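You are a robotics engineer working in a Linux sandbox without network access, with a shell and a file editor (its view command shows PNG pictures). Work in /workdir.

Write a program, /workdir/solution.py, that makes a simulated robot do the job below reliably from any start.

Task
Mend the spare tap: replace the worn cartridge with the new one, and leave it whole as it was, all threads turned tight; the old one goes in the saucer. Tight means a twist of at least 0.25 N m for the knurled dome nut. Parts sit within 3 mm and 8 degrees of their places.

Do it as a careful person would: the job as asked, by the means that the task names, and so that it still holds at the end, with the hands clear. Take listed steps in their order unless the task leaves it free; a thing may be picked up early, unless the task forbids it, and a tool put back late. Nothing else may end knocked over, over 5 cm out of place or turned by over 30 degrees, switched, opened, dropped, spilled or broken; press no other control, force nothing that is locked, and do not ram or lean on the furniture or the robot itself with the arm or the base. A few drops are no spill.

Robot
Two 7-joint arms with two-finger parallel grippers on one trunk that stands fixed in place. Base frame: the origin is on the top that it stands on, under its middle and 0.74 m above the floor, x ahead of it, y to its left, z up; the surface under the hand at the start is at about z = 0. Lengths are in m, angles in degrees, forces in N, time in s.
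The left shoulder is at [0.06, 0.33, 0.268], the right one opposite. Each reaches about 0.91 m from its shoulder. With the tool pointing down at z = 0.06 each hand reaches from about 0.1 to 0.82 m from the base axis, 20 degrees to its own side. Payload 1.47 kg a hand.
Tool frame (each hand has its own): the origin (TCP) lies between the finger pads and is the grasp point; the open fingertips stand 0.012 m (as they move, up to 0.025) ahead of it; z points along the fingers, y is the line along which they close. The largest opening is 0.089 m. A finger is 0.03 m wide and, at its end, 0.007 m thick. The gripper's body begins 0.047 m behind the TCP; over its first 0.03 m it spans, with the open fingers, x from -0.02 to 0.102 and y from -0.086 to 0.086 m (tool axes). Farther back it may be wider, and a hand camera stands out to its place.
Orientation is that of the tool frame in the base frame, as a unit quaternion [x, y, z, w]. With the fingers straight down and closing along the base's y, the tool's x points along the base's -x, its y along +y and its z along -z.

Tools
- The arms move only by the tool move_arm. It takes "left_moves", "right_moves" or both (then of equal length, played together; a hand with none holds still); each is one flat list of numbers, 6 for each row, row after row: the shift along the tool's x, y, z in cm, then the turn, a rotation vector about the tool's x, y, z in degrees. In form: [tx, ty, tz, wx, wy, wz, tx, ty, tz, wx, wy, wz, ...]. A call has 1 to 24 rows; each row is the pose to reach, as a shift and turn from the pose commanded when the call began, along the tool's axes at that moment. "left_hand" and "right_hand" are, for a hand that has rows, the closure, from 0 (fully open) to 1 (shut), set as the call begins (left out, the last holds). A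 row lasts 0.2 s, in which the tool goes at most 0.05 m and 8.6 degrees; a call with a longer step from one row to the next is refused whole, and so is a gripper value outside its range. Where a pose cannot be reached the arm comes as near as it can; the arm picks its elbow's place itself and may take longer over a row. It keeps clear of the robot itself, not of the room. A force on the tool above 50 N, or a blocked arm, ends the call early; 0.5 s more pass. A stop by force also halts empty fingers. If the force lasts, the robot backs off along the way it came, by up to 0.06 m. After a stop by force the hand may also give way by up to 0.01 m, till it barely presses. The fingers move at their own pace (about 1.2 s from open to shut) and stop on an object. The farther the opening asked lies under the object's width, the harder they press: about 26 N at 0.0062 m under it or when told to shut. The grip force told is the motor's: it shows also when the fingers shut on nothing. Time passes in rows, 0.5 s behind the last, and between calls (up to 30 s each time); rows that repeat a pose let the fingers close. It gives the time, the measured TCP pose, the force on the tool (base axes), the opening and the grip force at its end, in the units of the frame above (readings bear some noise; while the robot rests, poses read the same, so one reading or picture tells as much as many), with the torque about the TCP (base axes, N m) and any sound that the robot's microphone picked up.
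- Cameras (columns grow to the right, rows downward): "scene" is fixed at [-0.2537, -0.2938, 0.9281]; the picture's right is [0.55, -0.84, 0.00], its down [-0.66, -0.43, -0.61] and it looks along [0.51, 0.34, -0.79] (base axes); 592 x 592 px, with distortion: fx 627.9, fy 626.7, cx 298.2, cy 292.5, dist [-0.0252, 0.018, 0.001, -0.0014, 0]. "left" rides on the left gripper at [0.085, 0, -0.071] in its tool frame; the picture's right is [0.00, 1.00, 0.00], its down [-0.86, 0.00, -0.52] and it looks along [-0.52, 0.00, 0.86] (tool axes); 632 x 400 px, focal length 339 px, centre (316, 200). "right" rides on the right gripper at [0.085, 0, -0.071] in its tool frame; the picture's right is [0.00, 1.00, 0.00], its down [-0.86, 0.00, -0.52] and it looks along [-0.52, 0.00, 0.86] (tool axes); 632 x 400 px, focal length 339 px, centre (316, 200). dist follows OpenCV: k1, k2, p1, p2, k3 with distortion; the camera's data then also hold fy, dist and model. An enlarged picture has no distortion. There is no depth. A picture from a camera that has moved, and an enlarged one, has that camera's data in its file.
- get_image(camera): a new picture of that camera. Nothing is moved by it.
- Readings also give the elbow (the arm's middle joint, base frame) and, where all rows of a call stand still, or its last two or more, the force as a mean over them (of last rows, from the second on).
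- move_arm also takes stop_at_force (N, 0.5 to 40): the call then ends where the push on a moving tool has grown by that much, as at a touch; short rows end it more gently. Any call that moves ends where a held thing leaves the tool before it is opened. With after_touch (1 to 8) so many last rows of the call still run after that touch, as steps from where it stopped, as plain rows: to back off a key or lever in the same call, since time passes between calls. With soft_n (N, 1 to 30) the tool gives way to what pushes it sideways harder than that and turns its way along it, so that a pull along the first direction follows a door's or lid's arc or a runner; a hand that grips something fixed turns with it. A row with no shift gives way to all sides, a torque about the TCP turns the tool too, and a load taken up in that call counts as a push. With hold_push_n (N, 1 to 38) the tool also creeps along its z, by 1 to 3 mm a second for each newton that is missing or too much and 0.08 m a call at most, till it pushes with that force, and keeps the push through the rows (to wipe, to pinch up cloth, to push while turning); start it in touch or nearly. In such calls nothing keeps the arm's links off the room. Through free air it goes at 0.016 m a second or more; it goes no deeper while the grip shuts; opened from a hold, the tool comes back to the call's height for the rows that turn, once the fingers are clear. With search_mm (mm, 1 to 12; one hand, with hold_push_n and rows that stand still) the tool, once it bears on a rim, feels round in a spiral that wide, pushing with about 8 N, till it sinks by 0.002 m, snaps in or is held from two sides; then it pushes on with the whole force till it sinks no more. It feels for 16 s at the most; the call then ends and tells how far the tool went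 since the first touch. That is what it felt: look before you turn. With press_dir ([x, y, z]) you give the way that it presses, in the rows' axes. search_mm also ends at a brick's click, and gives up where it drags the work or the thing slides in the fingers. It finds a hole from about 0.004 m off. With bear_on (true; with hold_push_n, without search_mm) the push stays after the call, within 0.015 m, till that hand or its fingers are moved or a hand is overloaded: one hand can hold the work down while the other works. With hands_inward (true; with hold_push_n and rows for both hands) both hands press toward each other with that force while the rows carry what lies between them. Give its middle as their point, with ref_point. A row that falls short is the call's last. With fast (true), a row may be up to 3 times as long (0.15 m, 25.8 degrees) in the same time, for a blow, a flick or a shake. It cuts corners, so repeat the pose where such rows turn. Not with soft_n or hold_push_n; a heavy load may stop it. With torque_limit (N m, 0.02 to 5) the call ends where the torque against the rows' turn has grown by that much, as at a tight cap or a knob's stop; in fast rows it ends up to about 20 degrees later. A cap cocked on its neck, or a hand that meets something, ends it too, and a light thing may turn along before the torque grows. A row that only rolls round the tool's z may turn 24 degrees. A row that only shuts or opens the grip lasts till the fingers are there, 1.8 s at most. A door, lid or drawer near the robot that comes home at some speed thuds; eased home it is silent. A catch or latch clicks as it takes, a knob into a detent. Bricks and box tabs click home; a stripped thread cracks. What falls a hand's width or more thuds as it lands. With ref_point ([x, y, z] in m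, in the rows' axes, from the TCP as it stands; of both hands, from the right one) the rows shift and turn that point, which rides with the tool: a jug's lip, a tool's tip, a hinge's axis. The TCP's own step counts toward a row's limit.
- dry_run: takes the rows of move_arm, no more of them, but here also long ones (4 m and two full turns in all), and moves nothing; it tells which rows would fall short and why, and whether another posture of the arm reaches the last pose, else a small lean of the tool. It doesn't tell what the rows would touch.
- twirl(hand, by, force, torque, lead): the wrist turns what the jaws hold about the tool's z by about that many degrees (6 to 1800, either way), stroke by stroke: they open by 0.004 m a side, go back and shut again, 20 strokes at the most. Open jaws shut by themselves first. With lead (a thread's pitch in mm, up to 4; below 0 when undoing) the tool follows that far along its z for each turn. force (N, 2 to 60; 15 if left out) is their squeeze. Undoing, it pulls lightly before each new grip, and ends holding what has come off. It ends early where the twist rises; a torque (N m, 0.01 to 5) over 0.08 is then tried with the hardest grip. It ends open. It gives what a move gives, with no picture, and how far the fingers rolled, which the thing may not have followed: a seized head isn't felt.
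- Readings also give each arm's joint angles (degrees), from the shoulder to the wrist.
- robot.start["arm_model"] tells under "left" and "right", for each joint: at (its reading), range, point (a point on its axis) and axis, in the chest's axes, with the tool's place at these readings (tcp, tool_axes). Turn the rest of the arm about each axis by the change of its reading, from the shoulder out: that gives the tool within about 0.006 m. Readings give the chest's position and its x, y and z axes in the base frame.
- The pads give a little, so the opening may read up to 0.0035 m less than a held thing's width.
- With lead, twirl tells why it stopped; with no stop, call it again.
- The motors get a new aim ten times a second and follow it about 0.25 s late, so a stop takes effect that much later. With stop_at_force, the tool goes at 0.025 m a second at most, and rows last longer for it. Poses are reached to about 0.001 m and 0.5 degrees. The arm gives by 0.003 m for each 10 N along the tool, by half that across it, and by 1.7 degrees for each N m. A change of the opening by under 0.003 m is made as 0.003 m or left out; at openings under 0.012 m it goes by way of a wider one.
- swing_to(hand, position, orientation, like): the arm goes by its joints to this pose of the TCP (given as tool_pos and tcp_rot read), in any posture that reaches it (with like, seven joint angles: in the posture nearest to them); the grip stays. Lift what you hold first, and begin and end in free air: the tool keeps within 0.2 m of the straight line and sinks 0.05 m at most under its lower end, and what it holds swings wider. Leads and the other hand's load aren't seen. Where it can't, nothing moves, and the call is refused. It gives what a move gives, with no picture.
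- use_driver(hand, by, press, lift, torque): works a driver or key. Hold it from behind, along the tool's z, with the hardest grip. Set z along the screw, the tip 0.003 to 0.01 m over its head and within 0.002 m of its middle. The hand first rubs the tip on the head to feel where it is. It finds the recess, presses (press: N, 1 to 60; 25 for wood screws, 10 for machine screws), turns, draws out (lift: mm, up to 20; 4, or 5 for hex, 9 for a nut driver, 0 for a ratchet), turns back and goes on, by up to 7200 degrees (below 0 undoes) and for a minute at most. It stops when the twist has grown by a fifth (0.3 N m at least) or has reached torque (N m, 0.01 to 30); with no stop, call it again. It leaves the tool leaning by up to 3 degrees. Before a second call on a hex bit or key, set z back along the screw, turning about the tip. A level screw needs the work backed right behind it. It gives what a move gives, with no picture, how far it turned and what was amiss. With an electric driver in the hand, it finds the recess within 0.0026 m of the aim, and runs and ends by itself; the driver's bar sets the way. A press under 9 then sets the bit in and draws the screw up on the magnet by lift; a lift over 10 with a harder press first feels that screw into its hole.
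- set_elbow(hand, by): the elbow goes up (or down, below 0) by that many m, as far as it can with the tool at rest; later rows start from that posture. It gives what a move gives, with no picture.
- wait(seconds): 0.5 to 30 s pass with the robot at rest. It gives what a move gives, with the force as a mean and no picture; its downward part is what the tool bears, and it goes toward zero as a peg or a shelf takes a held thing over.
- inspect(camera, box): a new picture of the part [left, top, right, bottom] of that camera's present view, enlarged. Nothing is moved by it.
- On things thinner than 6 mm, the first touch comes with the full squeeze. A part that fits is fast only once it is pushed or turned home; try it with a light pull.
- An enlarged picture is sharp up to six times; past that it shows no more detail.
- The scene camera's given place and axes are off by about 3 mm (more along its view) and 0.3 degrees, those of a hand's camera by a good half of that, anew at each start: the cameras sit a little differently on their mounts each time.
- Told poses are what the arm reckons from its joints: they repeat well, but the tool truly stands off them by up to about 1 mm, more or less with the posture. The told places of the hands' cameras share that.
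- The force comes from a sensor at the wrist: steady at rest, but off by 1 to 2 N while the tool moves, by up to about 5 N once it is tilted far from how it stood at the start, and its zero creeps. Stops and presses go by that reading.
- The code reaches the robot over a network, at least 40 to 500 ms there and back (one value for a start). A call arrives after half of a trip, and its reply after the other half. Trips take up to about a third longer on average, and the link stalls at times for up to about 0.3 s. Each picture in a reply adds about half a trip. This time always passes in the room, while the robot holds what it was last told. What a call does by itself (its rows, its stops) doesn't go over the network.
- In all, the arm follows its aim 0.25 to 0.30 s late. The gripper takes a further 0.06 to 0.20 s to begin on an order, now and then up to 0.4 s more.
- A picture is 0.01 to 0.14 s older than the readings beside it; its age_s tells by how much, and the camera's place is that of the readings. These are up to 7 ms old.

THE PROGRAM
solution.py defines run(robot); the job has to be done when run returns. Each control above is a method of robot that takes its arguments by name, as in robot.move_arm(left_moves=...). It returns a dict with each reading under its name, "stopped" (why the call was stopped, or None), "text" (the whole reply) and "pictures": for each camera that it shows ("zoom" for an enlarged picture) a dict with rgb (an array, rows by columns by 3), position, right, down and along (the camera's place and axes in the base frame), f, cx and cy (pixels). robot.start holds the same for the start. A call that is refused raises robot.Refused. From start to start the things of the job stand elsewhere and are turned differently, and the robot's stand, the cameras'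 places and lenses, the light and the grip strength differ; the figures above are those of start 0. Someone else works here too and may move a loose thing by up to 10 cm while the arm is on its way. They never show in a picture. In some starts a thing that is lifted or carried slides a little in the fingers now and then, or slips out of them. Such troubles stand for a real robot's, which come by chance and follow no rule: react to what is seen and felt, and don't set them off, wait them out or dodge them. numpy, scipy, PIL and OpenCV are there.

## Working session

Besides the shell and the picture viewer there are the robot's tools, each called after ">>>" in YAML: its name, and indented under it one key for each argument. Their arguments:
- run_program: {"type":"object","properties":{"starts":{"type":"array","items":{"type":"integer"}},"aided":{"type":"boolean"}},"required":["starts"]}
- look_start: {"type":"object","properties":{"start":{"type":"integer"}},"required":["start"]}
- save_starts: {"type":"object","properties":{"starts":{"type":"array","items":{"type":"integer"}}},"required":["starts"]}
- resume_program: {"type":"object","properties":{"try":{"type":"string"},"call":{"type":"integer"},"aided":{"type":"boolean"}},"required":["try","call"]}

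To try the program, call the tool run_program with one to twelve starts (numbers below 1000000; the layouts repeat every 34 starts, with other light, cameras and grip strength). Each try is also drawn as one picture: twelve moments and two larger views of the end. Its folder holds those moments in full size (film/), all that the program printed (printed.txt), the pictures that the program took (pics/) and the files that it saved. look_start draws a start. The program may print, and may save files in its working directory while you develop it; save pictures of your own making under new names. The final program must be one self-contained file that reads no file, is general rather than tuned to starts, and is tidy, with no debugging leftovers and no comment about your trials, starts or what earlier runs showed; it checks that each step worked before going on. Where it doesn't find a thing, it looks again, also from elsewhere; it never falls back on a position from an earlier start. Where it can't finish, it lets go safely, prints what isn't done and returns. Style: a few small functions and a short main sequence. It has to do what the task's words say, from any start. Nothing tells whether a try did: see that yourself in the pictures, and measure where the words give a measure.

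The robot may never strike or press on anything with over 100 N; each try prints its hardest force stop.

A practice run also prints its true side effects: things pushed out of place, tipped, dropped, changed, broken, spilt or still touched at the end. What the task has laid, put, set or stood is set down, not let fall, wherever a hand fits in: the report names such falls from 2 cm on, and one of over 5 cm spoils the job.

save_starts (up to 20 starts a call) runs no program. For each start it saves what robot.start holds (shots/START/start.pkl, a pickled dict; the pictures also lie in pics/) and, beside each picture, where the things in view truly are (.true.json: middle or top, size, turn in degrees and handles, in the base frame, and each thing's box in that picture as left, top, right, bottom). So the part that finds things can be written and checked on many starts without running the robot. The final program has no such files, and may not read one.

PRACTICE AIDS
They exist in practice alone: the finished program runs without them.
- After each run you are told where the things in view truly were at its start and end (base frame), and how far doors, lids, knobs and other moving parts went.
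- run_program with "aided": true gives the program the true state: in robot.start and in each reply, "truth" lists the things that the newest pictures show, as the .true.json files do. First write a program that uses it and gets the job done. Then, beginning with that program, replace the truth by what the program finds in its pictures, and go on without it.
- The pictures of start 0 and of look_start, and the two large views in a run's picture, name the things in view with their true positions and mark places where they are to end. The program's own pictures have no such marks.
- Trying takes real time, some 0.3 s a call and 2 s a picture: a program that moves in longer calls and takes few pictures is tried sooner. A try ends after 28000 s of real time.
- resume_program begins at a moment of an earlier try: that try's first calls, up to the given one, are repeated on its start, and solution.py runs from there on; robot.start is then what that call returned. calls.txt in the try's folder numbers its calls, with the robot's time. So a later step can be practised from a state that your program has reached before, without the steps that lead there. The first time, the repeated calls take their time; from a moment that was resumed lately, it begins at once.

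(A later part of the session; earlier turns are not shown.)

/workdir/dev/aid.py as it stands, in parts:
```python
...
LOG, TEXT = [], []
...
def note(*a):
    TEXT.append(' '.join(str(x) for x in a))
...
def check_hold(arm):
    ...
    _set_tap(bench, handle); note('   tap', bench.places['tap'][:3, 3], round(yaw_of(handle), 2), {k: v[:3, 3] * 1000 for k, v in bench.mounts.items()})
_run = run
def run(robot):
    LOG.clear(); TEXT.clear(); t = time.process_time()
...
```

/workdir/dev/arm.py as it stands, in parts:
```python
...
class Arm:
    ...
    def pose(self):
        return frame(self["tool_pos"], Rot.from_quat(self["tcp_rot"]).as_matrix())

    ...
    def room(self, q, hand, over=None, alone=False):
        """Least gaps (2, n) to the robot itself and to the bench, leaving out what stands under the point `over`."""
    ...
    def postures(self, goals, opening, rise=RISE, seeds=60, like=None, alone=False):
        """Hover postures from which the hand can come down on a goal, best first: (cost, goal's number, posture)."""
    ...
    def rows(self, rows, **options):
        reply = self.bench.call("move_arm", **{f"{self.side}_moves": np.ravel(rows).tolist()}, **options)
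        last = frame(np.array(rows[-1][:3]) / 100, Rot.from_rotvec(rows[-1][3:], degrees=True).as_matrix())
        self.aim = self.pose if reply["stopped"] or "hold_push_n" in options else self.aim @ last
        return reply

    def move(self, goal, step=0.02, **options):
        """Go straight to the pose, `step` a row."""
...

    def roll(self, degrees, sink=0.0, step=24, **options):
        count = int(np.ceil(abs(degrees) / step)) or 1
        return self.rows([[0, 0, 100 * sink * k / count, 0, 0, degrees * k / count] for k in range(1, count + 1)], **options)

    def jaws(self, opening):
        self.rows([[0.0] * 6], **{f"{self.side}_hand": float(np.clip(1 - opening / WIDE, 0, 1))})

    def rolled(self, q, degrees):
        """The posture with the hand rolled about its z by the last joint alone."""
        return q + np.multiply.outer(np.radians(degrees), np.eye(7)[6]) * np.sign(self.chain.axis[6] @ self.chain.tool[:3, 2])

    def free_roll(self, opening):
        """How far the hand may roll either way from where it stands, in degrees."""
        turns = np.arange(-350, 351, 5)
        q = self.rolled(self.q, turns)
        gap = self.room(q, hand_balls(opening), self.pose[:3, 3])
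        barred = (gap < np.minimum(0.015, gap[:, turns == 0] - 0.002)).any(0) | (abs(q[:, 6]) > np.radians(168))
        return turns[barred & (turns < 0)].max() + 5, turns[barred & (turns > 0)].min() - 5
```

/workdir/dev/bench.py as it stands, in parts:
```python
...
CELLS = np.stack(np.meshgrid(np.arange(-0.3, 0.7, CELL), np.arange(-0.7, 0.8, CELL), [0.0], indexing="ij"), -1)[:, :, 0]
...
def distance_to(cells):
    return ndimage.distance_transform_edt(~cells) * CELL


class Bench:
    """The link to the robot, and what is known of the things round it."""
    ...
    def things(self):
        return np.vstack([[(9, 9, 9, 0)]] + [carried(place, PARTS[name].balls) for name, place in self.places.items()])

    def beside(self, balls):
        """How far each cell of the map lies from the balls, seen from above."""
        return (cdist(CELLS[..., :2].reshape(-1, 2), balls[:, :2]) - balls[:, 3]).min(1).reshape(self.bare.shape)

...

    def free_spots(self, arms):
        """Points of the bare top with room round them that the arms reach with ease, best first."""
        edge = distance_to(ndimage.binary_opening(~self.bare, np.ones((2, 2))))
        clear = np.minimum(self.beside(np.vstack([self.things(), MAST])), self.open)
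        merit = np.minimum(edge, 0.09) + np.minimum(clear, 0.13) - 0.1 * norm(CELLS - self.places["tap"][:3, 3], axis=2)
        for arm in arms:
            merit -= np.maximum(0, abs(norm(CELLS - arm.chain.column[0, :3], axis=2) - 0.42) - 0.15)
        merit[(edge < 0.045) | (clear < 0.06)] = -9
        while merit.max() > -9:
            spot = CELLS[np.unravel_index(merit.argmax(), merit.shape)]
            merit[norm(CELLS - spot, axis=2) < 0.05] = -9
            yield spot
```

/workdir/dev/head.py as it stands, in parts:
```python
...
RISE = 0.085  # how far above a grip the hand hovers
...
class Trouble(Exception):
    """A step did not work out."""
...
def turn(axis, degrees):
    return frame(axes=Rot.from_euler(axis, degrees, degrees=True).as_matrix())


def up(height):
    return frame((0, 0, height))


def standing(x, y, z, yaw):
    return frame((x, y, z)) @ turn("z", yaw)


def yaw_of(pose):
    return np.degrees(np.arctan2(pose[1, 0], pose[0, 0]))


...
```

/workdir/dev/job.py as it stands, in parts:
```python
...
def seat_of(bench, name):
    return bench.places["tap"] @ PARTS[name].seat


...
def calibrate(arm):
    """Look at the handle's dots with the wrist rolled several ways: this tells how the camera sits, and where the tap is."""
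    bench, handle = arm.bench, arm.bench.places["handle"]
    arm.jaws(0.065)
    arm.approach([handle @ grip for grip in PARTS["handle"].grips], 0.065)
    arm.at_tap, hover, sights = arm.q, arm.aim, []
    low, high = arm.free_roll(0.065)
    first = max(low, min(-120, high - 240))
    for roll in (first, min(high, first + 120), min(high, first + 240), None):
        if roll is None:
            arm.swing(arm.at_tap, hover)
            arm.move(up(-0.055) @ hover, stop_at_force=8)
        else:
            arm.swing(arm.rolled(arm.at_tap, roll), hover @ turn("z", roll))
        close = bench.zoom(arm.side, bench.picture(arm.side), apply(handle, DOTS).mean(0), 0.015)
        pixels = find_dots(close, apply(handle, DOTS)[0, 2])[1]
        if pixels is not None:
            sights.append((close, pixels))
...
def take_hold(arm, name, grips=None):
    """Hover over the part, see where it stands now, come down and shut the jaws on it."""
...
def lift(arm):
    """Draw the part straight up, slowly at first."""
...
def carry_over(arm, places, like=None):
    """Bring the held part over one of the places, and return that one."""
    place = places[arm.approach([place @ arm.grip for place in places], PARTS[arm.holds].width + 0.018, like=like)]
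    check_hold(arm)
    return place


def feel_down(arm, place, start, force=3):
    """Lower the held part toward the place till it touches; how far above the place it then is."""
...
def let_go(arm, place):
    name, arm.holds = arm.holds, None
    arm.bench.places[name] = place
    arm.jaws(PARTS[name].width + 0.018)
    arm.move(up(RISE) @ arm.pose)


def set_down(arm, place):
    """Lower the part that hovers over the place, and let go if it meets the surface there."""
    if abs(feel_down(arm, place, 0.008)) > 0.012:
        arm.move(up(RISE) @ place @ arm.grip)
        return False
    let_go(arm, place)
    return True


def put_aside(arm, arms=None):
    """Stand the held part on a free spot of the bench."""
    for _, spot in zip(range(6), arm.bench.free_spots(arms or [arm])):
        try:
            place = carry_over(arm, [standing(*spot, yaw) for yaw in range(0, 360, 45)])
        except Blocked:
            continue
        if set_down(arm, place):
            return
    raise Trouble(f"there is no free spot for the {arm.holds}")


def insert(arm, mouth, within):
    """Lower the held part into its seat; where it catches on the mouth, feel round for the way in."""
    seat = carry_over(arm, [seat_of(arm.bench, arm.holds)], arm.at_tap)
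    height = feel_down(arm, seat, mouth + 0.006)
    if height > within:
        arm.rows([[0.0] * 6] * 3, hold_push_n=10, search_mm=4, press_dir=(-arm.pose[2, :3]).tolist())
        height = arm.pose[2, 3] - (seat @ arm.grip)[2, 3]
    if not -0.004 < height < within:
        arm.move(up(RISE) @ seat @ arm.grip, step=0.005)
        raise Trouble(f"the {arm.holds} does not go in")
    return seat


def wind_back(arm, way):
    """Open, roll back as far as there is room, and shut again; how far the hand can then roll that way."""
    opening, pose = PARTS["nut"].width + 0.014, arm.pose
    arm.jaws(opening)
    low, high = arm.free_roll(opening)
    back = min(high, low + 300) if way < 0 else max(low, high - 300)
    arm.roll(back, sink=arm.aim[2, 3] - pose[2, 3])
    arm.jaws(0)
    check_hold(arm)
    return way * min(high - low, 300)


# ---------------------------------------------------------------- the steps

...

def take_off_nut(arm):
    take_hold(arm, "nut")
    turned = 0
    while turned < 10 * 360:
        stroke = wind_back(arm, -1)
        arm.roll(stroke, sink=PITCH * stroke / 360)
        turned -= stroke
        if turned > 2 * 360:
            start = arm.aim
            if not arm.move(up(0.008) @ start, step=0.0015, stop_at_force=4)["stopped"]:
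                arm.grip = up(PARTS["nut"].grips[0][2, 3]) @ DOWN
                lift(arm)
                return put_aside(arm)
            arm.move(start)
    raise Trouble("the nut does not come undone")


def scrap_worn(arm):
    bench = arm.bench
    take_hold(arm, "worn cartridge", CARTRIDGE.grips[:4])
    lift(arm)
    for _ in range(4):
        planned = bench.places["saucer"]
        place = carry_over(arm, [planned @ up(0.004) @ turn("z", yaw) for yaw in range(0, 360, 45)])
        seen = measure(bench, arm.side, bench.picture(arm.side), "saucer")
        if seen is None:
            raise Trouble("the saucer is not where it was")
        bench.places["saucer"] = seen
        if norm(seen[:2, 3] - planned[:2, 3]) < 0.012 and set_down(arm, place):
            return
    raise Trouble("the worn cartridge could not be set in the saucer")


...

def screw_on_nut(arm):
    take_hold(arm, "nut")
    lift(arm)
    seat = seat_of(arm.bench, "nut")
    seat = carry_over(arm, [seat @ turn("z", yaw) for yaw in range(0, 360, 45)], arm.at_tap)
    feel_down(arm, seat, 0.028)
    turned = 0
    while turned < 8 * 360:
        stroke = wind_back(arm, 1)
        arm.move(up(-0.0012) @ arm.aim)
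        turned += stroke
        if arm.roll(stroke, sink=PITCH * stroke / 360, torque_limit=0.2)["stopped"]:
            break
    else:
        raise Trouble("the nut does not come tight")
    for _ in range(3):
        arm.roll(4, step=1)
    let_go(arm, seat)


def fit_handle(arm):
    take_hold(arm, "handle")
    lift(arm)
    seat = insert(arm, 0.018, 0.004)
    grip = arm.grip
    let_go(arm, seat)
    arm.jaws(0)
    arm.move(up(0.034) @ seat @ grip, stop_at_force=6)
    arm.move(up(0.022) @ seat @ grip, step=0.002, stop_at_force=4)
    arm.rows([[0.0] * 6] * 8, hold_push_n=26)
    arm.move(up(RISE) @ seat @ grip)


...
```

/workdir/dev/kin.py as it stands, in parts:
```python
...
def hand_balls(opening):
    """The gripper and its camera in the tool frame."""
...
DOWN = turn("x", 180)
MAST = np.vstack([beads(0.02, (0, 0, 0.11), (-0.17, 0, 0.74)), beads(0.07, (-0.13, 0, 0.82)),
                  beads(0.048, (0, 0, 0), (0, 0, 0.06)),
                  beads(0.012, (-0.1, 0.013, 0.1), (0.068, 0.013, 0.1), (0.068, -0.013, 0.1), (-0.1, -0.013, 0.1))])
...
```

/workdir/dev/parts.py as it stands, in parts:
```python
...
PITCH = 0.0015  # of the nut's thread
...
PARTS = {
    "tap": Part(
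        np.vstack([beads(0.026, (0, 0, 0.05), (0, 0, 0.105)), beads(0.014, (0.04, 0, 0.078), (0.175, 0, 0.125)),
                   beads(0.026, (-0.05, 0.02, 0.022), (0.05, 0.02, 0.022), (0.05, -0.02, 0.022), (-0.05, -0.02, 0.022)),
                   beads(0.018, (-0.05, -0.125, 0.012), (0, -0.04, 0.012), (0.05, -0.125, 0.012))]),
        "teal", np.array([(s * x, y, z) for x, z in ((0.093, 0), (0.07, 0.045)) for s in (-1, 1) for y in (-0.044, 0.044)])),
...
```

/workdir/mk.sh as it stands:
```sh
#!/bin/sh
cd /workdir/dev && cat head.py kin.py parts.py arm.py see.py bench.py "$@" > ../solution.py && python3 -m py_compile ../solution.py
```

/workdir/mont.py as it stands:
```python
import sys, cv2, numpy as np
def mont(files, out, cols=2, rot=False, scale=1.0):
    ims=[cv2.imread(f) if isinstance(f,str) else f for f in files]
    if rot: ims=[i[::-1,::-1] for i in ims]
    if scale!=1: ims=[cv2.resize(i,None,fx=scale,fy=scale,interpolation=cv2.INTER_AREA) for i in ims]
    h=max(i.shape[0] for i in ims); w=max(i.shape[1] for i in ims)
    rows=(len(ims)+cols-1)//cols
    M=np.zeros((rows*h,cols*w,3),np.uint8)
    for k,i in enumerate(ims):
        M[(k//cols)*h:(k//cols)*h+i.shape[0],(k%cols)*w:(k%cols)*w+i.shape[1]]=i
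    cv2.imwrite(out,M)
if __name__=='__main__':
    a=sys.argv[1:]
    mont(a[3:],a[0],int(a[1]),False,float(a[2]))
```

```bash
cd /workdir/dev && python3 - <<'E'
import re
s=open('arm.py').read()
a=s.index("    def roll(self"); b=s.index("    def jaws(self")
s=s[:a]+'''    def settle(self, goal):
        """Go to the pose in free air, and take up what error is left."""
        self.move(goal)
        if norm(self.pose[:3, 3] - goal[:3, 3]) > 0.0008:
            self.aim = self.pose
            self.move(goal)

    def roll(self, degrees, sink=0.0, step=24, **options):
        count = int(np.ceil(abs(degrees) / step)) or 1
        return self.rows([[0, 0, 100 * sink * k / count, 0, 0, degrees * k / count] for k in range(1, count + 1)], **options)

'''+s[b:]
a=s.index("    def free_roll(self")
s=s[:a]+'''    def free_roll(self, opening):
        """The ends of a clear roll of up to 240 degrees about the wrist's middle, from where the hand stands."""
        turns = np.arange(-350, 351, 5)
        q = self.rolled(self.q, turns)
        gap = self.room(q, hand_balls(opening), self.pose[:3, 3])
        barred = (gap < np.minimum(0.015, gap[:, turns == 0] - 0.002)).any(0) | (abs(q[:, 6]) > np.radians(165))
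        low, high = turns[barred & (turns < 0)].max() + 5, turns[barred & (turns > 0)].min() - 5
        half = min(120, (high - low) / 2)
        middle = np.clip(turns[abs(q[:, 6]).argmin()], low + half, high - half)
        return middle - half, middle + half


'''
open('arm.py','w').write(s)

s=open('bench.py').read()
a=s.index("    def free_spots(self")
s=s[:a]+'''    def free_spots(self, arms):
        """Points of the bare top with room round them that the arms reach with ease, and their merit, best first."""
        edge = distance_to(ndimage.binary_opening(~self.bare, np.ones((2, 2))))
        clear = np.minimum(self.beside(np.vstack([self.things(), MAST])), self.open)
        merit = np.minimum(edge, 0.08) + np.minimum(clear, 0.12) - 0.1 * norm(CELLS - self.places["tap"][:3, 3], axis=2)
        for arm in arms:
            merit -= 0.5 * np.maximum(0, abs(norm(CELLS - arm.chain.column[0, :3], axis=2) - 0.37) - 0.1)
        merit[(edge < 0.04) | (clear < 0.06)] = -9
        while merit.max() > -9:
            spot = CELLS[np.unravel_index(merit.argmax(), merit.shape)]
            yield spot, merit.max()
            merit[norm(CELLS - spot, axis=2) < 0.04] = -9


'''
open('bench.py','w').write(s)

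s=open('job.py').read()
s=s.replace('''    low, high = arm.free_roll(0.065)
    first = max(low, min(-120, high - 240))
    for roll in (first, min(high, first + 120), min(high, first + 240), None):
''','''    for roll in (*np.linspace(*arm.free_roll(0.065), 3), None):
''')
a=s.index("def set_down(arm"); b=s.index("def insert(arm")
s=s[:a]+'''def set_down(arm, place):
    """Lower the part that hovers over the place, and let go if it meets the surface there."""
    if not -0.02 < feel_down(arm, place, 0.008) < 0.025:
        arm.move(up(RISE) @ place @ arm.grip)
        return False
    let_go(arm, place)
    return True


def put_aside(arm, arms=None):
    """Stand the held part on a free spot of the bench."""
    choices = []
    for _, (spot, merit) in zip(range(8), arm.bench.free_spots(arms or [arm])):
        places = [standing(*spot, yaw) for yaw in range(0, 360, 45)]
        ways = arm.postures([place @ arm.grip for place in places], PARTS[arm.holds].width + 0.018, seeds=12)
        choices += [(ways[0][0] - 40 * merit, places)] if ways else []
    for _, places in sorted(choices, key=lambda choice: choice[0]):
        try:
            if set_down(arm, carry_over(arm, places)):
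                return
        except Blocked:
            pass
    raise Trouble(f"there is no free spot for the {arm.holds}")


'''+s[b:]
a=s.index("def wind_back(arm"); b=s.index("# ---------------------------------------------------------------- the steps")
s=s[:a]+'''def feel_axis(arm):
    """Jaws that are shut on the nut draw the tool onto the tap's axis, along the line on which they close."""
    tap, across = arm.bench.places["tap"], arm.pose[:2, 1]
    tap[:2, 3] += 0.5 * across * (across @ (arm.pose[:2, 3] - tap[:2, 3]))


def wind_back(arm, way, height):
    """Open, roll back, and shut on the nut again at that height; how far the hand can then roll that way."""
    opening = PARTS["nut"].width + 0.014
    arm.jaws(opening)
    low, high = arm.free_roll(opening)
    arm.roll(high if way < 0 else low)
    arm.settle(standing(*arm.bench.places["tap"][:2, 3], height, yaw_of(arm.aim)) @ DOWN)
    arm.jaws(0)
    check_hold(arm)
    feel_axis(arm)
    return way * (high - low)


def comes_off(arm):
    """Try the nut with a light pull."""
    start, before = arm.aim, arm["wrist_force"][2]
    arm.move(up(0.004) @ start, step=0.002)
    if arm["wrist_force"][2] > before - 5:
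        return True
    arm.move(start)
    return False


'''+s[b:]
a=s.index("def take_off_nut(arm"); b=s.index("def scrap_worn(arm")
s=s[:a]+'''def take_off_nut(arm):
    take_hold(arm, "nut")
    height, turned = arm.aim[2, 3], 0
    while turned < 2.5 * 360 or not comes_off(arm):
        if turned > 8 * 360:
            raise Trouble("the nut does not come undone")
        stroke = wind_back(arm, -1, height + PITCH * turned / 360)
        arm.roll(stroke, sink=PITCH * stroke / 360)
        feel_axis(arm)
        turned -= stroke
    lift(arm)
    put_aside(arm)


'''+s[b:]
a=s.index("def screw_on_nut(arm"); b=s.index("def fit_handle(arm")
s=s[:a]+'''def screw_on_nut(arm):
    take_hold(arm, "nut")
    lift(arm)
    seat = seat_of(arm.bench, "nut")
    seat = carry_over(arm, [seat @ turn("z", yaw) for yaw in range(0, 360, 45)], arm.at_tap)
    feel_down(arm, seat, 0.028)
    turned = 0
    while turned < 8 * 360:
        stroke = wind_back(arm, 1, arm.pose[2, 3] - 0.0003 * arm["wrist_force"][2] * 0)
        turned += stroke
        if arm.roll(stroke, hold_push_n=4, torque_limit=0.2)["stopped"]:
            break
    else:
        raise Trouble("the nut does not come tight")
    for _ in range(4):
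        arm.roll(3, step=1)
    let_go(arm, seat)


'''+s[b:]
open('job.py','w').write(s)

s=open('aid.py').read()
s=s.replace("_run = run\n",'''_spots = Bench.free_spots
def logged_spots(self, arms):
    spots = [s for _, s in zip(range(8), _spots(self, arms))]
    im = np.zeros(self.bare.shape + (3,), np.uint8); im[self.low] = (90, 60, 40); im[self.bare] = (120, 200, 220); im[self.open == 0] = (0, 0, 120)
    im[self.beside(np.vstack([self.things(), MAST] + [a.chain.column for a in self.arms])) < 0] = (255, 255, 255)
    im = cv2.resize(im, None, fx=4, fy=4, interpolation=cv2.INTER_NEAREST)
    for k, (p, m) in enumerate(spots):
        cv2.putText(im, str(k), (int((p[1] + 0.7) * 400) - 3, int((p[0] + 0.3) * 400) + 6), 0, 0.4, (255, 0, 0), 1)
    cv2.imwrite('map_%03d.png' % len(LOG), im); note('   spots', [(p[:2].round(2).tolist(), round(float(m), 3)) for p, m in spots])
    return iter(spots)
Bench.free_spots = logged_spots
_run = run
''')
open('aid.py','w').write(s)
E
cd /workdir && ./mk.sh job.py aid.py
```

```text
(no output)
```

>>> run_program:
  starts: [136,137]
  aided: true

```text
start 136: the program ran to its end; ended at 205 s after 105 calls; force stops 0; side effects: none; picture: runs/016_start136/film.png
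truly, at the start (base frame, m): new cartridge middle [0.238, -0.064, 0.033], turned 96.0 degrees; knurled dome nut middle [0.17, 0.08, 0.128], turned -90.0 degrees; tap handle middle [0.17, 0.115, 0.165], turned -90.0 degrees; scrap tray top [0.19, -0.21, 0.004], turned -90.0 degrees; leaflet middle [0.439, 0.171, 0.133], turned -95.0 degrees
truly, at the end (base frame, m): new cartridge middle [0.238, -0.064, 0.033], turned 96.0 degrees; knurled dome nut middle [0.001, -0.17, 0.015], turned -48.0 degrees; tap handle middle [0.356, 0.467, 0.021], turned 45.0 degrees; worn cartridge middle [0.169, 0.08, 0.13], turned -90.0 degrees; scrap tray top [0.19, -0.21, 0.004], turned -90.0 degrees; leaflet middle [0.439, 0.171, 0.133], turned -95.0 degrees; saucer middle [0.19, -0.21, 0.012], turned -90.0 degrees
Traceback (most recent call last):
  File "solution.py", line 1039, in run
    _run(robot)
    ~~~~^^^^^^^
  File "solution.py", line 940, in run
    step(arm)
    ~~~~^^^^^
  File "solution.py", line 1000, in inner
    try: return fn(*a, **k)
                ~~^^^^^^^^^
  File "solution.py", line 882, in scrap_worn
    lift(arm)
    ~~~~^^^^^
  File "solution.py", line 1000, in inner
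    try: return fn(*a, **k)
                ~~^^^^^^^^^
  File "solution.py", line 762, in lift
    raise Trouble(f"the {arm.holds} does not come up")
<run_path>.Trouble: the worn cartridge does not come up

calls 105 sim 204.6 cpu 11

start 137: the program ran to its end; ended at 208 s after 114 calls; force stops 0; side effects: tap cartridge worn is still touched; picture: runs/016_start137/film.png
truly, at the start (base frame, m): new cartridge middle [0.048, 0.129, 0.033], turned 2.0 degrees; knurled dome nut middle [0.17, 0.08, 0.128], turned -90.0 degrees; tap handle middle [0.17, 0.115, 0.165], turned -90.0 degrees; scrap tray top [0.166, -0.138, 0.004], turned 97.0 degrees; leaflet middle [0.437, 0.176, 0.133], turned -81.0 degrees
truly, at the end (base frame, m): new cartridge middle [0.048, 0.129, 0.033], turned 2.0 degrees; knurled dome nut middle [0.41, -0.3, 0.015], turned -29.0 degrees; tap handle middle [0.396, -0.159, 0.021], turned -180.0 degrees; worn cartridge middle [0.183, 0.204, 0.21], turned -70.0 degrees; scrap tray top [0.166, -0.138, 0.004], turned 97.0 degrees; leaflet middle [0.437, 0.176, 0.133], turned -81.0 degrees; saucer middle [0.166, -0.138, 0.012], turned 97.0 degrees
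                ~~^^^^^^^^^
  File "solution.py", line 885, in scrap_worn
    place = carry_over(arm, [planned @ up(0.004) @ turn("z", yaw) for yaw in range(0, 360, 45)])
  File "solution.py", line 1000, in inner
    try: return fn(*a, **k)
                ~~^^^^^^^^^
  File "solution.py", line 769, in carry_over
    place = places[arm.approach([place @ arm.grip for place in places], PARTS[arm.holds].width + 0.018, like=like)]
                   ~~~~~~~~~~~~^^^^^^^^^^^^^^^^^^^^^^^^^^^^^^^^^^^^^^^^^^^^^^^^^^^^^^^^^^^^^^^^^^^^^^^^^^^^^^^^^^^
  File "solution.py", line 338, in approach
    raise Blocked(f"the {self.side} arm cannot get there")
<run_path>.Blocked: the right arm cannot get there

calls 114 sim 206.5 cpu 18
```

```bash
cd /workdir && cat > lg.sh <<'E'
#!/bin/sh
# usage: lg.sh run from to
sed -n "${2:-1},${3:-9999}p" runs/$1/log.txt | grep -v -e dry_run -e get_image -e ' inspect ' | sed -e 's/move_arm //; s/np.float64//g; s/array//g; s/stopped in row/row/; s/(left hand)//; s/(right hand)//; s/the force on the tool changed by as much as was asked.*//; s/  */ /g; s/stop_at_force/saf/; s/[lr][a-z]*_hand.: \([01].[0-9]\{1,2\}\)[0-9]*/h \1/' | cut -c1-${4:-200}
E
chmod +x lg.sh; ./lg.sh 016_start136 55 200
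```

```text
39 66.5 l {'saf': 20} p [0.17 0.0806 0.1986] yaw -90.2 F [ 0.1 0.1 -1.2] Tz -0.01 o 0.0423 g 27.8 q [ 61 -40 5 156 3 64 -27] heard: pop
40 68.1 l p [0.1699 0.0813 0.2541] yaw -90.2 F [-0.1 -0.3 -1.2] Tz -0.01 o 0.0423 g 27.2 q [ 61 -42 4 148 3 74 -27] 
 in hand handle true-believed (tool axes, mm) [ 1.2 -0.2 0.2] yaw 0.1 tilt 0
## put_aside:
 spots [([0.3, 0.47], 0.159), ([0.27, 0.5], 0.157), ([0.34, 0.49], 0.156), ([0.24, 0.53], 0.154), ([0.38, 0.49], 0.154), ([0.31, 0.52], 0.154), ([0.0, -0.17], 0.153), ([0.28, 0.55], 0.152)]
## carry_over:
 route left 3 legs; room [[0.053, 0.061], [0.024, 0.048]] 1.8 s
42 73.4 swing_to l p [0.4283 0.1224 0.5626] yaw -57.6 F [-0.9 1.5 -4.1] Tz -0.03 o 0.0423 g 27.2 q [ 10 -25 6 98 21 77 -38] 
43 75.9 swing_to l p [0.3797 0.4904 0.3085] yaw 44.9 F [ 0. 0. -1.2] Tz 0.0 o 0.0423 g 27.2 q [-16 -24 -9 127 -4 77 22] 
44 77.8 swing_to l p [0.38 0.4905 0.1086] yaw 44.8 F [-0.1 -0.1 -0.9] Tz -0.01 o 0.0423 g 27.7 q [-16 -10 -11 149 -3 41 20] 
 in hand handle true-believed (tool axes, mm) [ 1.4 -0.4 -0.3] yaw 0.1 tilt 0
47 83.0 l {'saf': 6} p [0.3798 0.4903 0.032 ] yaw 44.8 F [ 0.2 -0.1 -1.2] Tz 0.0 o 0.0423 g 27.4 q [-15 3 -12 152 2 25 17] 
48 85.3 l {'saf': 3} p [0.3799 0.4903 0.0237] yaw 44.8 F [ 0.3 -0.3 -0.4] Tz -0.01 o 0.0423 g 27.7 q [-15 5 -11 152 2 23 16] STOP row 8 : 
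49 86.9 l {'h 0.32} p [0.3799 0.4903 0.0237] yaw 44.7 F [ 0. -0.2 0. ] Tz -0.01 o 0.06 g 0.0 q [-15 5 -11 152 2 23 16] 
50 88.9 l p [0.3794 0.4902 0.109 ] yaw 44.7 F [-0.1 -0.2 0.3] Tz -0.01 o 0.06 g 0.0 q [-15 -10 -12 150 -3 41 20] 
## take_off_nut:
## take_hold:nut
51 90.5 l {'h 0.22} p [0.3796 0.4903 0.1088] yaw 44.8 F [ 0. -0.1 -0.1] Tz -0.01 o 0.0692 g 0.1 q [-15 -10 -12 150 -3 41 20] 
 route FAILED left [-15. -10. -12. 150. -3. 41. 20.] [ 64. -41. 1. 152. 1. 68. 20.] [[0.061, 0.054], [0.048, 0.026]] 1.8 s
 route left 3 legs; room [[0.061, 0.054], [0.048, 0.026]] 1.0 s
52 95.3 swing_to l p [0.3793 0.4898 0.3091] yaw 44.7 F [ 0.1 -0.3 0.1] Tz -0.01 o 0.0692 g 0.1 q [-15 -24 -9 127 -4 77 22] 
53 98.4 swing_to l p [0.4076 0.054 0.4689] yaw -47.1 F [-0.8 1.6 -2.6] Tz -0.02 o 0.0692 g 0.0 q [ 45 -28 -9 116 10 61 -16] 
54 101.2 swing_to l p [0.1707 0.081 0.2229] yaw -90.3 F [-0.1 -0.2 -0.3] Tz 0.0 o 0.0692 g 0.0 q [ 66 -40 0 152 0 68 -24] 
56 103.0 l p [0.1706 0.0805 0.1879] yaw -90.2 F [0.1 0.1 0.1] Tz 0.0 o 0.0692 g 0.0 q [ 66 -38 0 157 0 62 -24] 
57 106.1 l {'saf': 8} p [0.1709 0.0808 0.1374] yaw -90.2 F [0.2 0.1 0. ] Tz 0.0 o 0.0692 g 0.0 q [ 65 -33 1 163 0 51 -25] 
58 108.5 l {'h 1.0} p [0.1701 0.081 0.1379] yaw -90.3 F [ 0.8 -1.4 0.1] Tz -0.05 o 0.0508 g 27.8 q [ 66 -33 1 163 1 51 -25] 
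 in hand nut true-believed (tool axes, mm) [ 1. -0.1 0.5] yaw -179.9 tilt 0
60 110.8 l {'h 0.26} p [0.1701 0.081 0.1378] yaw -90.3 F [0. 0.1 0.2] Tz 0.0 o 0.0644 g 0.0 q [ 66 -33 1 163 1 51 -25] 
61 112.6 l p [0.17 0.0811 0.1377] yaw 174.6 F [ 0.2 -0.3 -0.1] Tz 0.0 o 0.0644 g 0.1 q [ 84 -35 -19 162 -14 52 -108] 
62 113.8 l p [0.1703 0.0808 0.1378] yaw 174.8 F [ 0.4 -0.2 -0.2] Tz 0.01 o 0.0644 g 0.0 q [ 84 -35 -19 162 -14 52 -108] 
63 116.1 l {'h 1.0} p [0.1701 0.0799 0.1383] yaw 175.1 F [ 1.1 -2. 0.2] Tz 0.18 o 0.0517 g 27.8 q [ 84 -35 -19 162 -14 52 -108] 
64 119.2 l p [0.1701 0.0798 0.1389] yaw 54.8 F [-2.4 -5.5 0. ] Tz -0.02 o 0.0512 g 26.8 q [ 37 -38 31 162 23 54 103] 
65 121.7 l {'h 0.26} p [0.1701 0.0799 0.1389] yaw 54.9 F [ 0.2 -0.1 0.2] Tz 0.0 o 0.0644 g 0.0 q [ 37 -38 31 162 23 54 103] 
66 124.8 l p [0.1704 0.0807 0.1385] yaw -170.2 F [ 0.4 -0.2 0.1] Tz 0.01 o 0.0644 g 0.0 q [ 80 -35 -15 163 -11 52 -96] 
67 125.9 l p [0.1708 0.08 0.1385] yaw -170.0 F [ 0.2 -0.2 0. ] Tz 0.01 o 0.0644 g 0.0 q [ 80 -34 -15 162 -10 52 -96] 
68 128.3 l {'h 1.0} p [0.1708 0.0798 0.1387] yaw -170.0 F [ 1.6 -0.1 0.9] Tz 0.06 o 0.0512 g 26.8 q [ 80 -34 -15 162 -10 52 -96] 
69 131.3 l p [0.1699 0.0793 0.1394] yaw 70.4 F [-4.5 -0.8 0.2] Tz 0.05 o 0.0512 g 26.7 q [ 34 -39 34 161 25 55 117] 
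70 133.8 l {'h 0.26} p [0.1699 0.0793 0.1393] yaw 71.0 F [ 0.2 -0.3 0. ] Tz 0.0 o 0.0644 g 0.0 q [ 34 -39 34 161 25 55 117] 
71 136.8 l p [0.1707 0.0802 0.1399] yaw -165.3 F [ 0.2 -0.2 0. ] Tz -0.01 o 0.0644 g 0.1 q [ 79 -35 -14 162 -10 52 -91] 
72 137.9 l p [0.1707 0.0801 0.14 ] yaw -164.9 F [ 0.1 -0.4 -0.1] Tz 0.0 o 0.0644 g 0.0 q [ 79 -34 -14 162 -10 52 -91] 
73 140.3 l {'h 1.0} p [0.1708 0.0798 0.1401] yaw -164.9 F [-0.8 1.2 0.7] Tz -0.04 o 0.052 g 26.9 q [ 79 -34 -14 162 -10 52 -91] 
74 143.3 l p [0.1699 0.0792 0.1408] yaw 75.1 F [-4.8 -0.9 1. ] Tz -0.05 o 0.052 g 27.3 q [ 32 -40 35 161 27 56 120] 
75 144.8 l {'h 0.26} p [0.1707 0.0795 0.1406] yaw 74.8 F [ 0.1 -0.3 -0.3] Tz 0.0 o 0.0653 g 0.1 q [ 32 -40 35 161 26 56 120] 
76 147.8 l p [0.1706 0.08 0.1407] yaw -165.2 F [ 0.2 0.1 -0.1] Tz -0.01 o 0.0653 g 0.2 q [ 80 -34 -14 162 -10 52 -91] 
77 149.0 l p [0.1707 0.08 0.1406] yaw -164.9 F [ 0.2 -0.3 -0.1] Tz 0.0 o 0.0653 g 0.1 q [ 80 -34 -14 162 -10 52 -91] 
78 151.3 l {'h 1.0} p [0.1706 0.0798 0.1407] yaw -164.9 F [0.1 0.3 0. ] Tz 0.0 o 0.0517 g 27.9 q [ 80 -34 -14 162 -10 52 -91] 
79 154.3 l p [0.1699 0.0792 0.1414] yaw 75.2 F [-3. -1. 0.7] Tz -0.05 o 0.0517 g 26.8 q [ 32 -40 35 161 26 56 120] 
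80 155.9 l p [0.1699 0.0793 0.1415] yaw 75.2 F [-0.9 -6.2 -9.3] Tz -0.03 o 0.0517 g 27.4 q [ 32 -40 35 161 26 56 120] 
81 157.2 l p [0.17 0.0793 0.1414] yaw 75.2 F [-3.2 -0.6 0.9] Tz -0.02 o 0.0517 g 26.8 q [ 32 -40 35 161 26 56 120] 
82 158.7 l {'h 0.26} p [0.1708 0.0797 0.1424] yaw 75.0 F [ 0.3 -0.3 0.1] Tz -0.01 o 0.0648 g 0.0 q [ 32 -40 35 161 26 56 120] 
83 161.7 l p [0.1709 0.0798 0.1414] yaw -165.5 F [ 0.3 -0.3 0.2] Tz 0.0 o 0.0648 g 0.1 q [ 80 -35 -15 162 -10 52 -91] 
84 162.8 l p [0.1709 0.0798 0.1414] yaw -165.2 F [ 0.4 -0.3 0.2] Tz 0.0 o 0.0648 g 0.1 q [ 80 -35 -14 162 -10 52 -91] 
85 164.9 l {'h 1.0} p [0.1708 0.0799 0.1415] yaw -165.2 F [ 0.2 -0.1 0.3] Tz -0.01 o 0.0512 g 27.7 q [ 80 -35 -14 162 -10 52 -91] 
86 167.9 l p [0.1702 0.0792 0.142 ] yaw 75.0 F [-2.5 -1.4 0.1] Tz 0.01 o 0.0512 g 27.9 q [ 32 -40 34 161 26 56 120] 
87 169.6 l p [0.1702 0.0795 0.1457] yaw 74.9 F [-2. -1.4 -1.8] Tz -0.01 o 0.0512 g 27.1 q [ 32 -40 34 160 26 57 120] 
## lift:
88 173.0 l {'saf': 20} p [0.1702 0.0792 0.1761] yaw 74.7 F [ 0.4 -0.4 -0.8] Tz 0.0 o 0.0512 g 27.3 q [ 32 -43 32 157 24 64 120] 
89 174.5 l p [0.1702 0.0796 0.2302] yaw 74.8 F [ 0.4 -0.5 -0.7] Tz 0.01 o 0.0512 g 26.5 q [ 31 -46 28 150 21 74 120] 
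 in hand nut true-believed (tool axes, mm) [ 0.4 -0.3 -0.2] yaw 132.0 tilt 0
## put_aside:
 spots [([0.23, 0.54], 0.154), ([0.0, -0.17], 0.153), ([0.04, -0.14], 0.152), ([0.19, 0.55], 0.146), ([0.13, -0.08], 0.141), ([0.07, -0.11], 0.141), ([0.27, 0.56], 0.139), ([0.15, 0.55], 0.137)]
## carry_over:
 route left 1 legs; room [[0.051, 0.05], [0.018, 0.071]] 0.1 s
91 178.3 swing_to l p [-0.0005 -0.1696 0.1084] yaw -0.1 F [ 0.2 -0.3 -0.7] Tz 0.0 o 0.0512 g 27.3 q [ 88 15 10 119 -3 46 99] 
 in hand nut true-believed (tool axes, mm) [ 1.5 -0.7 -0. ] yaw 131.9 tilt 0
94 183.6 l {'saf': 6} p [-0.0002 -0.1698 0.0315] yaw -0.1 F [ 0.1 -0.4 -0.6] Tz 0.0 o 0.0512 g 27.0 q [ 88 24 9 121 -6 35 101] 
95 186.2 l {'saf': 3} p [-0.0004 -0.1701 0.0236] yaw -0.1 F [-0.1 -0.5 0.7] Tz -0.01 o 0.0512 g 27.3 q [ 88 25 8 121 -7 34 102] STOP row 8 : 
96 187.9 l {'h 0.22} p [-0.0004 -0.17 0.0235] yaw -0.1 F [ 0.1 -0.3 0.3] Tz 0.0 o 0.0689 g 0.0 q [ 88 25 8 121 -7 34 102] 
97 189.9 l p [-0.0006 -0.1697 0.1081] yaw -0.1 F [ 0.1 -0.1 0. ] Tz 0.01 o 0.0689 g 0.0 q [ 87 15 10 119 -4 46 100] 
## scrap_worn:
## take_hold:worn cartridge
98 191.9 l {'h 0.68} p [ 0.0003 -0.1696 0.1087] yaw -0.1 F [-0.1 -0.2 -0.1] Tz 0.01 o 0.0281 g 0.0 q [ 87 15 10 119 -4 46 100] 
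 route left 1 legs; room [[0.052, 0.053], [0.049, 0.024]] 0.1 s
99 194.4 swing_to l p [0.1701 0.0817 0.255 ] yaw 0.0 F [ 0.1 -0.6 0.1] Tz 0.0 o 0.0281 g 0.0 q [ 68 -42 -1 148 -1 74 67] 
101 196.2 l p [0.1696 0.0813 0.2201] yaw -0.1 F [-0.2 -0.3 0. ] Tz 0.01 o 0.0281 g 0.2 q [ 67 -40 -1 153 -1 68 67] 
102 199.2 l {'saf': 8} p [0.1698 0.0809 0.1701] yaw -0.1 F [ 0.1 -0.3 0.3] Tz 0.0 o 0.0281 g 0.1 q [ 66 -37 0 159 0 58 66] 
103 201.1 l {'h 1.0} p [0.1698 0.0806 0.1701] yaw -0.1 F [ 0.5 -1.4 0.1] Tz 0.0 o 0.01 g 27.9 q [ 66 -37 0 159 0 58 66] 
 in hand worn cartridge true-believed (tool axes, mm) [0.6 0. 0.5] yaw 0.1 tilt 1
## lift:
105 204.6 l {'saf': 20} p [0.1697 0.0809 0.2001] yaw -0.1 F [ 0.3 -0.1 -0.1] Tz 0.0 o 0.0 g 21.7 q [ 66 -39 0 155 0 64 66] STOP row 8 : the held thing left the tool; the commanded pose is now the 
## trouble the worn cartridge does not come up
## trouble the worn cartridge does not come up
Traceback (most recent call last):
 File "solution.py", line 1039, in run
 _run(robot)
 ~~~~^^^^^^^
 File "solution.py", line 940, in run
 step(arm)
 ~~~~^^^^^
 File "solution.py", line 1000, in inner
 try: return fn(*a, **k)
 ~~^^^^^^^^^
 File "solution.py", line 882, in scrap_worn
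 lift(arm)
 ~~~~^^^^^
 File "solution.py", line 1000, in inner
 try: return fn(*a, **k)
 ~~^^^^^^^^^
 File "solution.py", line 762, in lift
 raise Trouble(f"the {arm.holds} does not come up")
<run_path>.Trouble: the worn cartridge does not come up
```

```bash
cd /workdir && python3 mont.py pics/m.png 2 1 runs/016_start136/map_*.png runs/016_start137/map_*.png && ./lg.sh 016_start137 55 300 | grep -v -e '^[0-9]* [0-9.]* r p' | tail -50
```

```text
## take_hold:worn cartridge
96 173.9 r {'h 0.68} p [ 0.41 -0.3001 0.1087] yaw 134.8 F [0.3 0. 0. ] Tz 0.0 o 0.0276 g 0.0 q [ 1 -11 4 151 1 40 -131] 
 route right 2 legs; room [[0.061, 0.061], [0.049, 0.071]] 0.1 s
97 176.1 swing_to r p [ 0.2777 -0.0964 0.1475] yaw 162.6 F [0.2 0.3 0.2] Tz 0.01 o 0.0276 g 0.1 q [ 32 -17 13 146 8 59 -124] 
98 178.5 swing_to r p [0.1718 0.0774 0.2554] yaw 179.8 F [ 0.2 -0.1 0.1] Tz 0.0 o 0.0276 g 0.2 q [ 51 -11 22 123 4 67 -109] 
101 183.9 r {'saf': 8} p [0.17 0.0782 0.1703] yaw 179.8 F [0.1 0.1 0.2] Tz 0.0 o 0.0276 g 0.1 q [ 51 -5 24 132 3 52 -107] 
102 185.8 r {'h 1.0} p [0.17 0.0786 0.1706] yaw 179.8 F [0.3 2. 0. ] Tz 0.0 o 0.0101 g 27.7 q [ 51 -5 24 132 3 52 -107] 
 in hand worn cartridge true-believed (tool axes, mm) [-0. 0.5 0.5] yaw 0.0 tilt 1
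## lift:
104 188.9 r {'saf': 20} p [0.1702 0.0785 0.2009] yaw 179.8 F [ 0.1 -0.2 -0.6] Tz 0.0 o 0.0101 g 27.5 q [ 51 -8 23 129 4 58 -108] 
 in hand worn cartridge true-believed (tool axes, mm) [0.4 1.2 0.6] yaw 0.0 tilt 1
## carry_over:
 route right 2 legs; room [[0.061, 0.057], [0.048, 0.069]] 0.5 s
107 194.0 swing_to r p [0.1469 0.2022 0.266 ] yaw 128.4 F [ 0.8 0.2 -0.5] Tz 0.08 o 0.0101 g 27.8 q [ 80 -8 2 135 65 14 -97] 
108 swing_to REFUSED swing_to was refused: it found no way there; nothing moved
 route right 2 legs; room [[0.047, 0.053], [0.074, 0.069]] 0.2 s
109 swing_to REFUSED swing_to was refused: it found no way there; nothing moved
 route FAILED right [ 80. -8. 2. 135. 65. 14. -97.] [ -17. -36. 55. 147. -146. -60. 14.] [[0.047, 0.035], [0.074, 0.069]] 3.4 s
 route right 2 legs; room [[0.047, 0.054], [0.074, 0.069]] 0.3 s
110 swing_to REFUSED swing_to was refused: it found no way there; nothing moved
 route right 2 legs; room [[0.047, 0.036], [0.074, 0.069]] 2.3 s
111 swing_to REFUSED swing_to was refused: it found no way there; nothing moved
 route right 3 legs; room [[0.047, 0.031], [0.074, 0.069]] 2.1 s
112 206.5 swing_to r p [0.1752 0.1802 0.2429] yaw -172.8 F [ 1.1 0.5 -0.5] Tz 0.08 o 0.0101 g 27.7 q [ 60 -9 16 141 -15 9 -102] 
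113 swing_to REFUSED swing_to was refused: it found no way there; nothing moved
 route right 2 legs; room [[0.062, 0.042], [0.051, 0.069]] 0.4 s
114 swing_to REFUSED swing_to was refused: it found no way there; nothing moved
## trouble the right arm cannot get there
## trouble the right arm cannot get there
Traceback (most recent call last):
 File "solution.py", line 1039, in run
 _run(robot)
 ~~~~^^^^^^^
 File "solution.py", line 940, in run
 step(arm)
 ~~~~^^^^^
 File "solution.py", line 1000, in inner
 try: return fn(*a, **k)
 ~~^^^^^^^^^
 File "solution.py", line 885, in scrap_worn
 place = carry_over(arm, [planned @ up(0.004) @ turn("z", yaw) for yaw in range(0, 360, 45)])
 File "solution.py", line 1000, in inner
 try: return fn(*a, **k)
 ~~^^^^^^^^^
 File "solution.py", line 769, in carry_over
 place = places[arm.approach([place @ arm.grip for place in places], PARTS[arm.holds].width + 0.018, like=like)]
 ~~~~~~~~~~~~^^^^^^^^^^^^^^^^^^^^^^^^^^^^^^^^^^^^^^^^^^^^^^^^^^^^^^^^^^^^^^^^^^^^^^^^^^^^^^^^^^^
 File "solution.py", line 338, in approach
 raise Blocked(f"the {self.side} arm cannot get there")
<run_path>.Blocked: the right arm cannot get there
```

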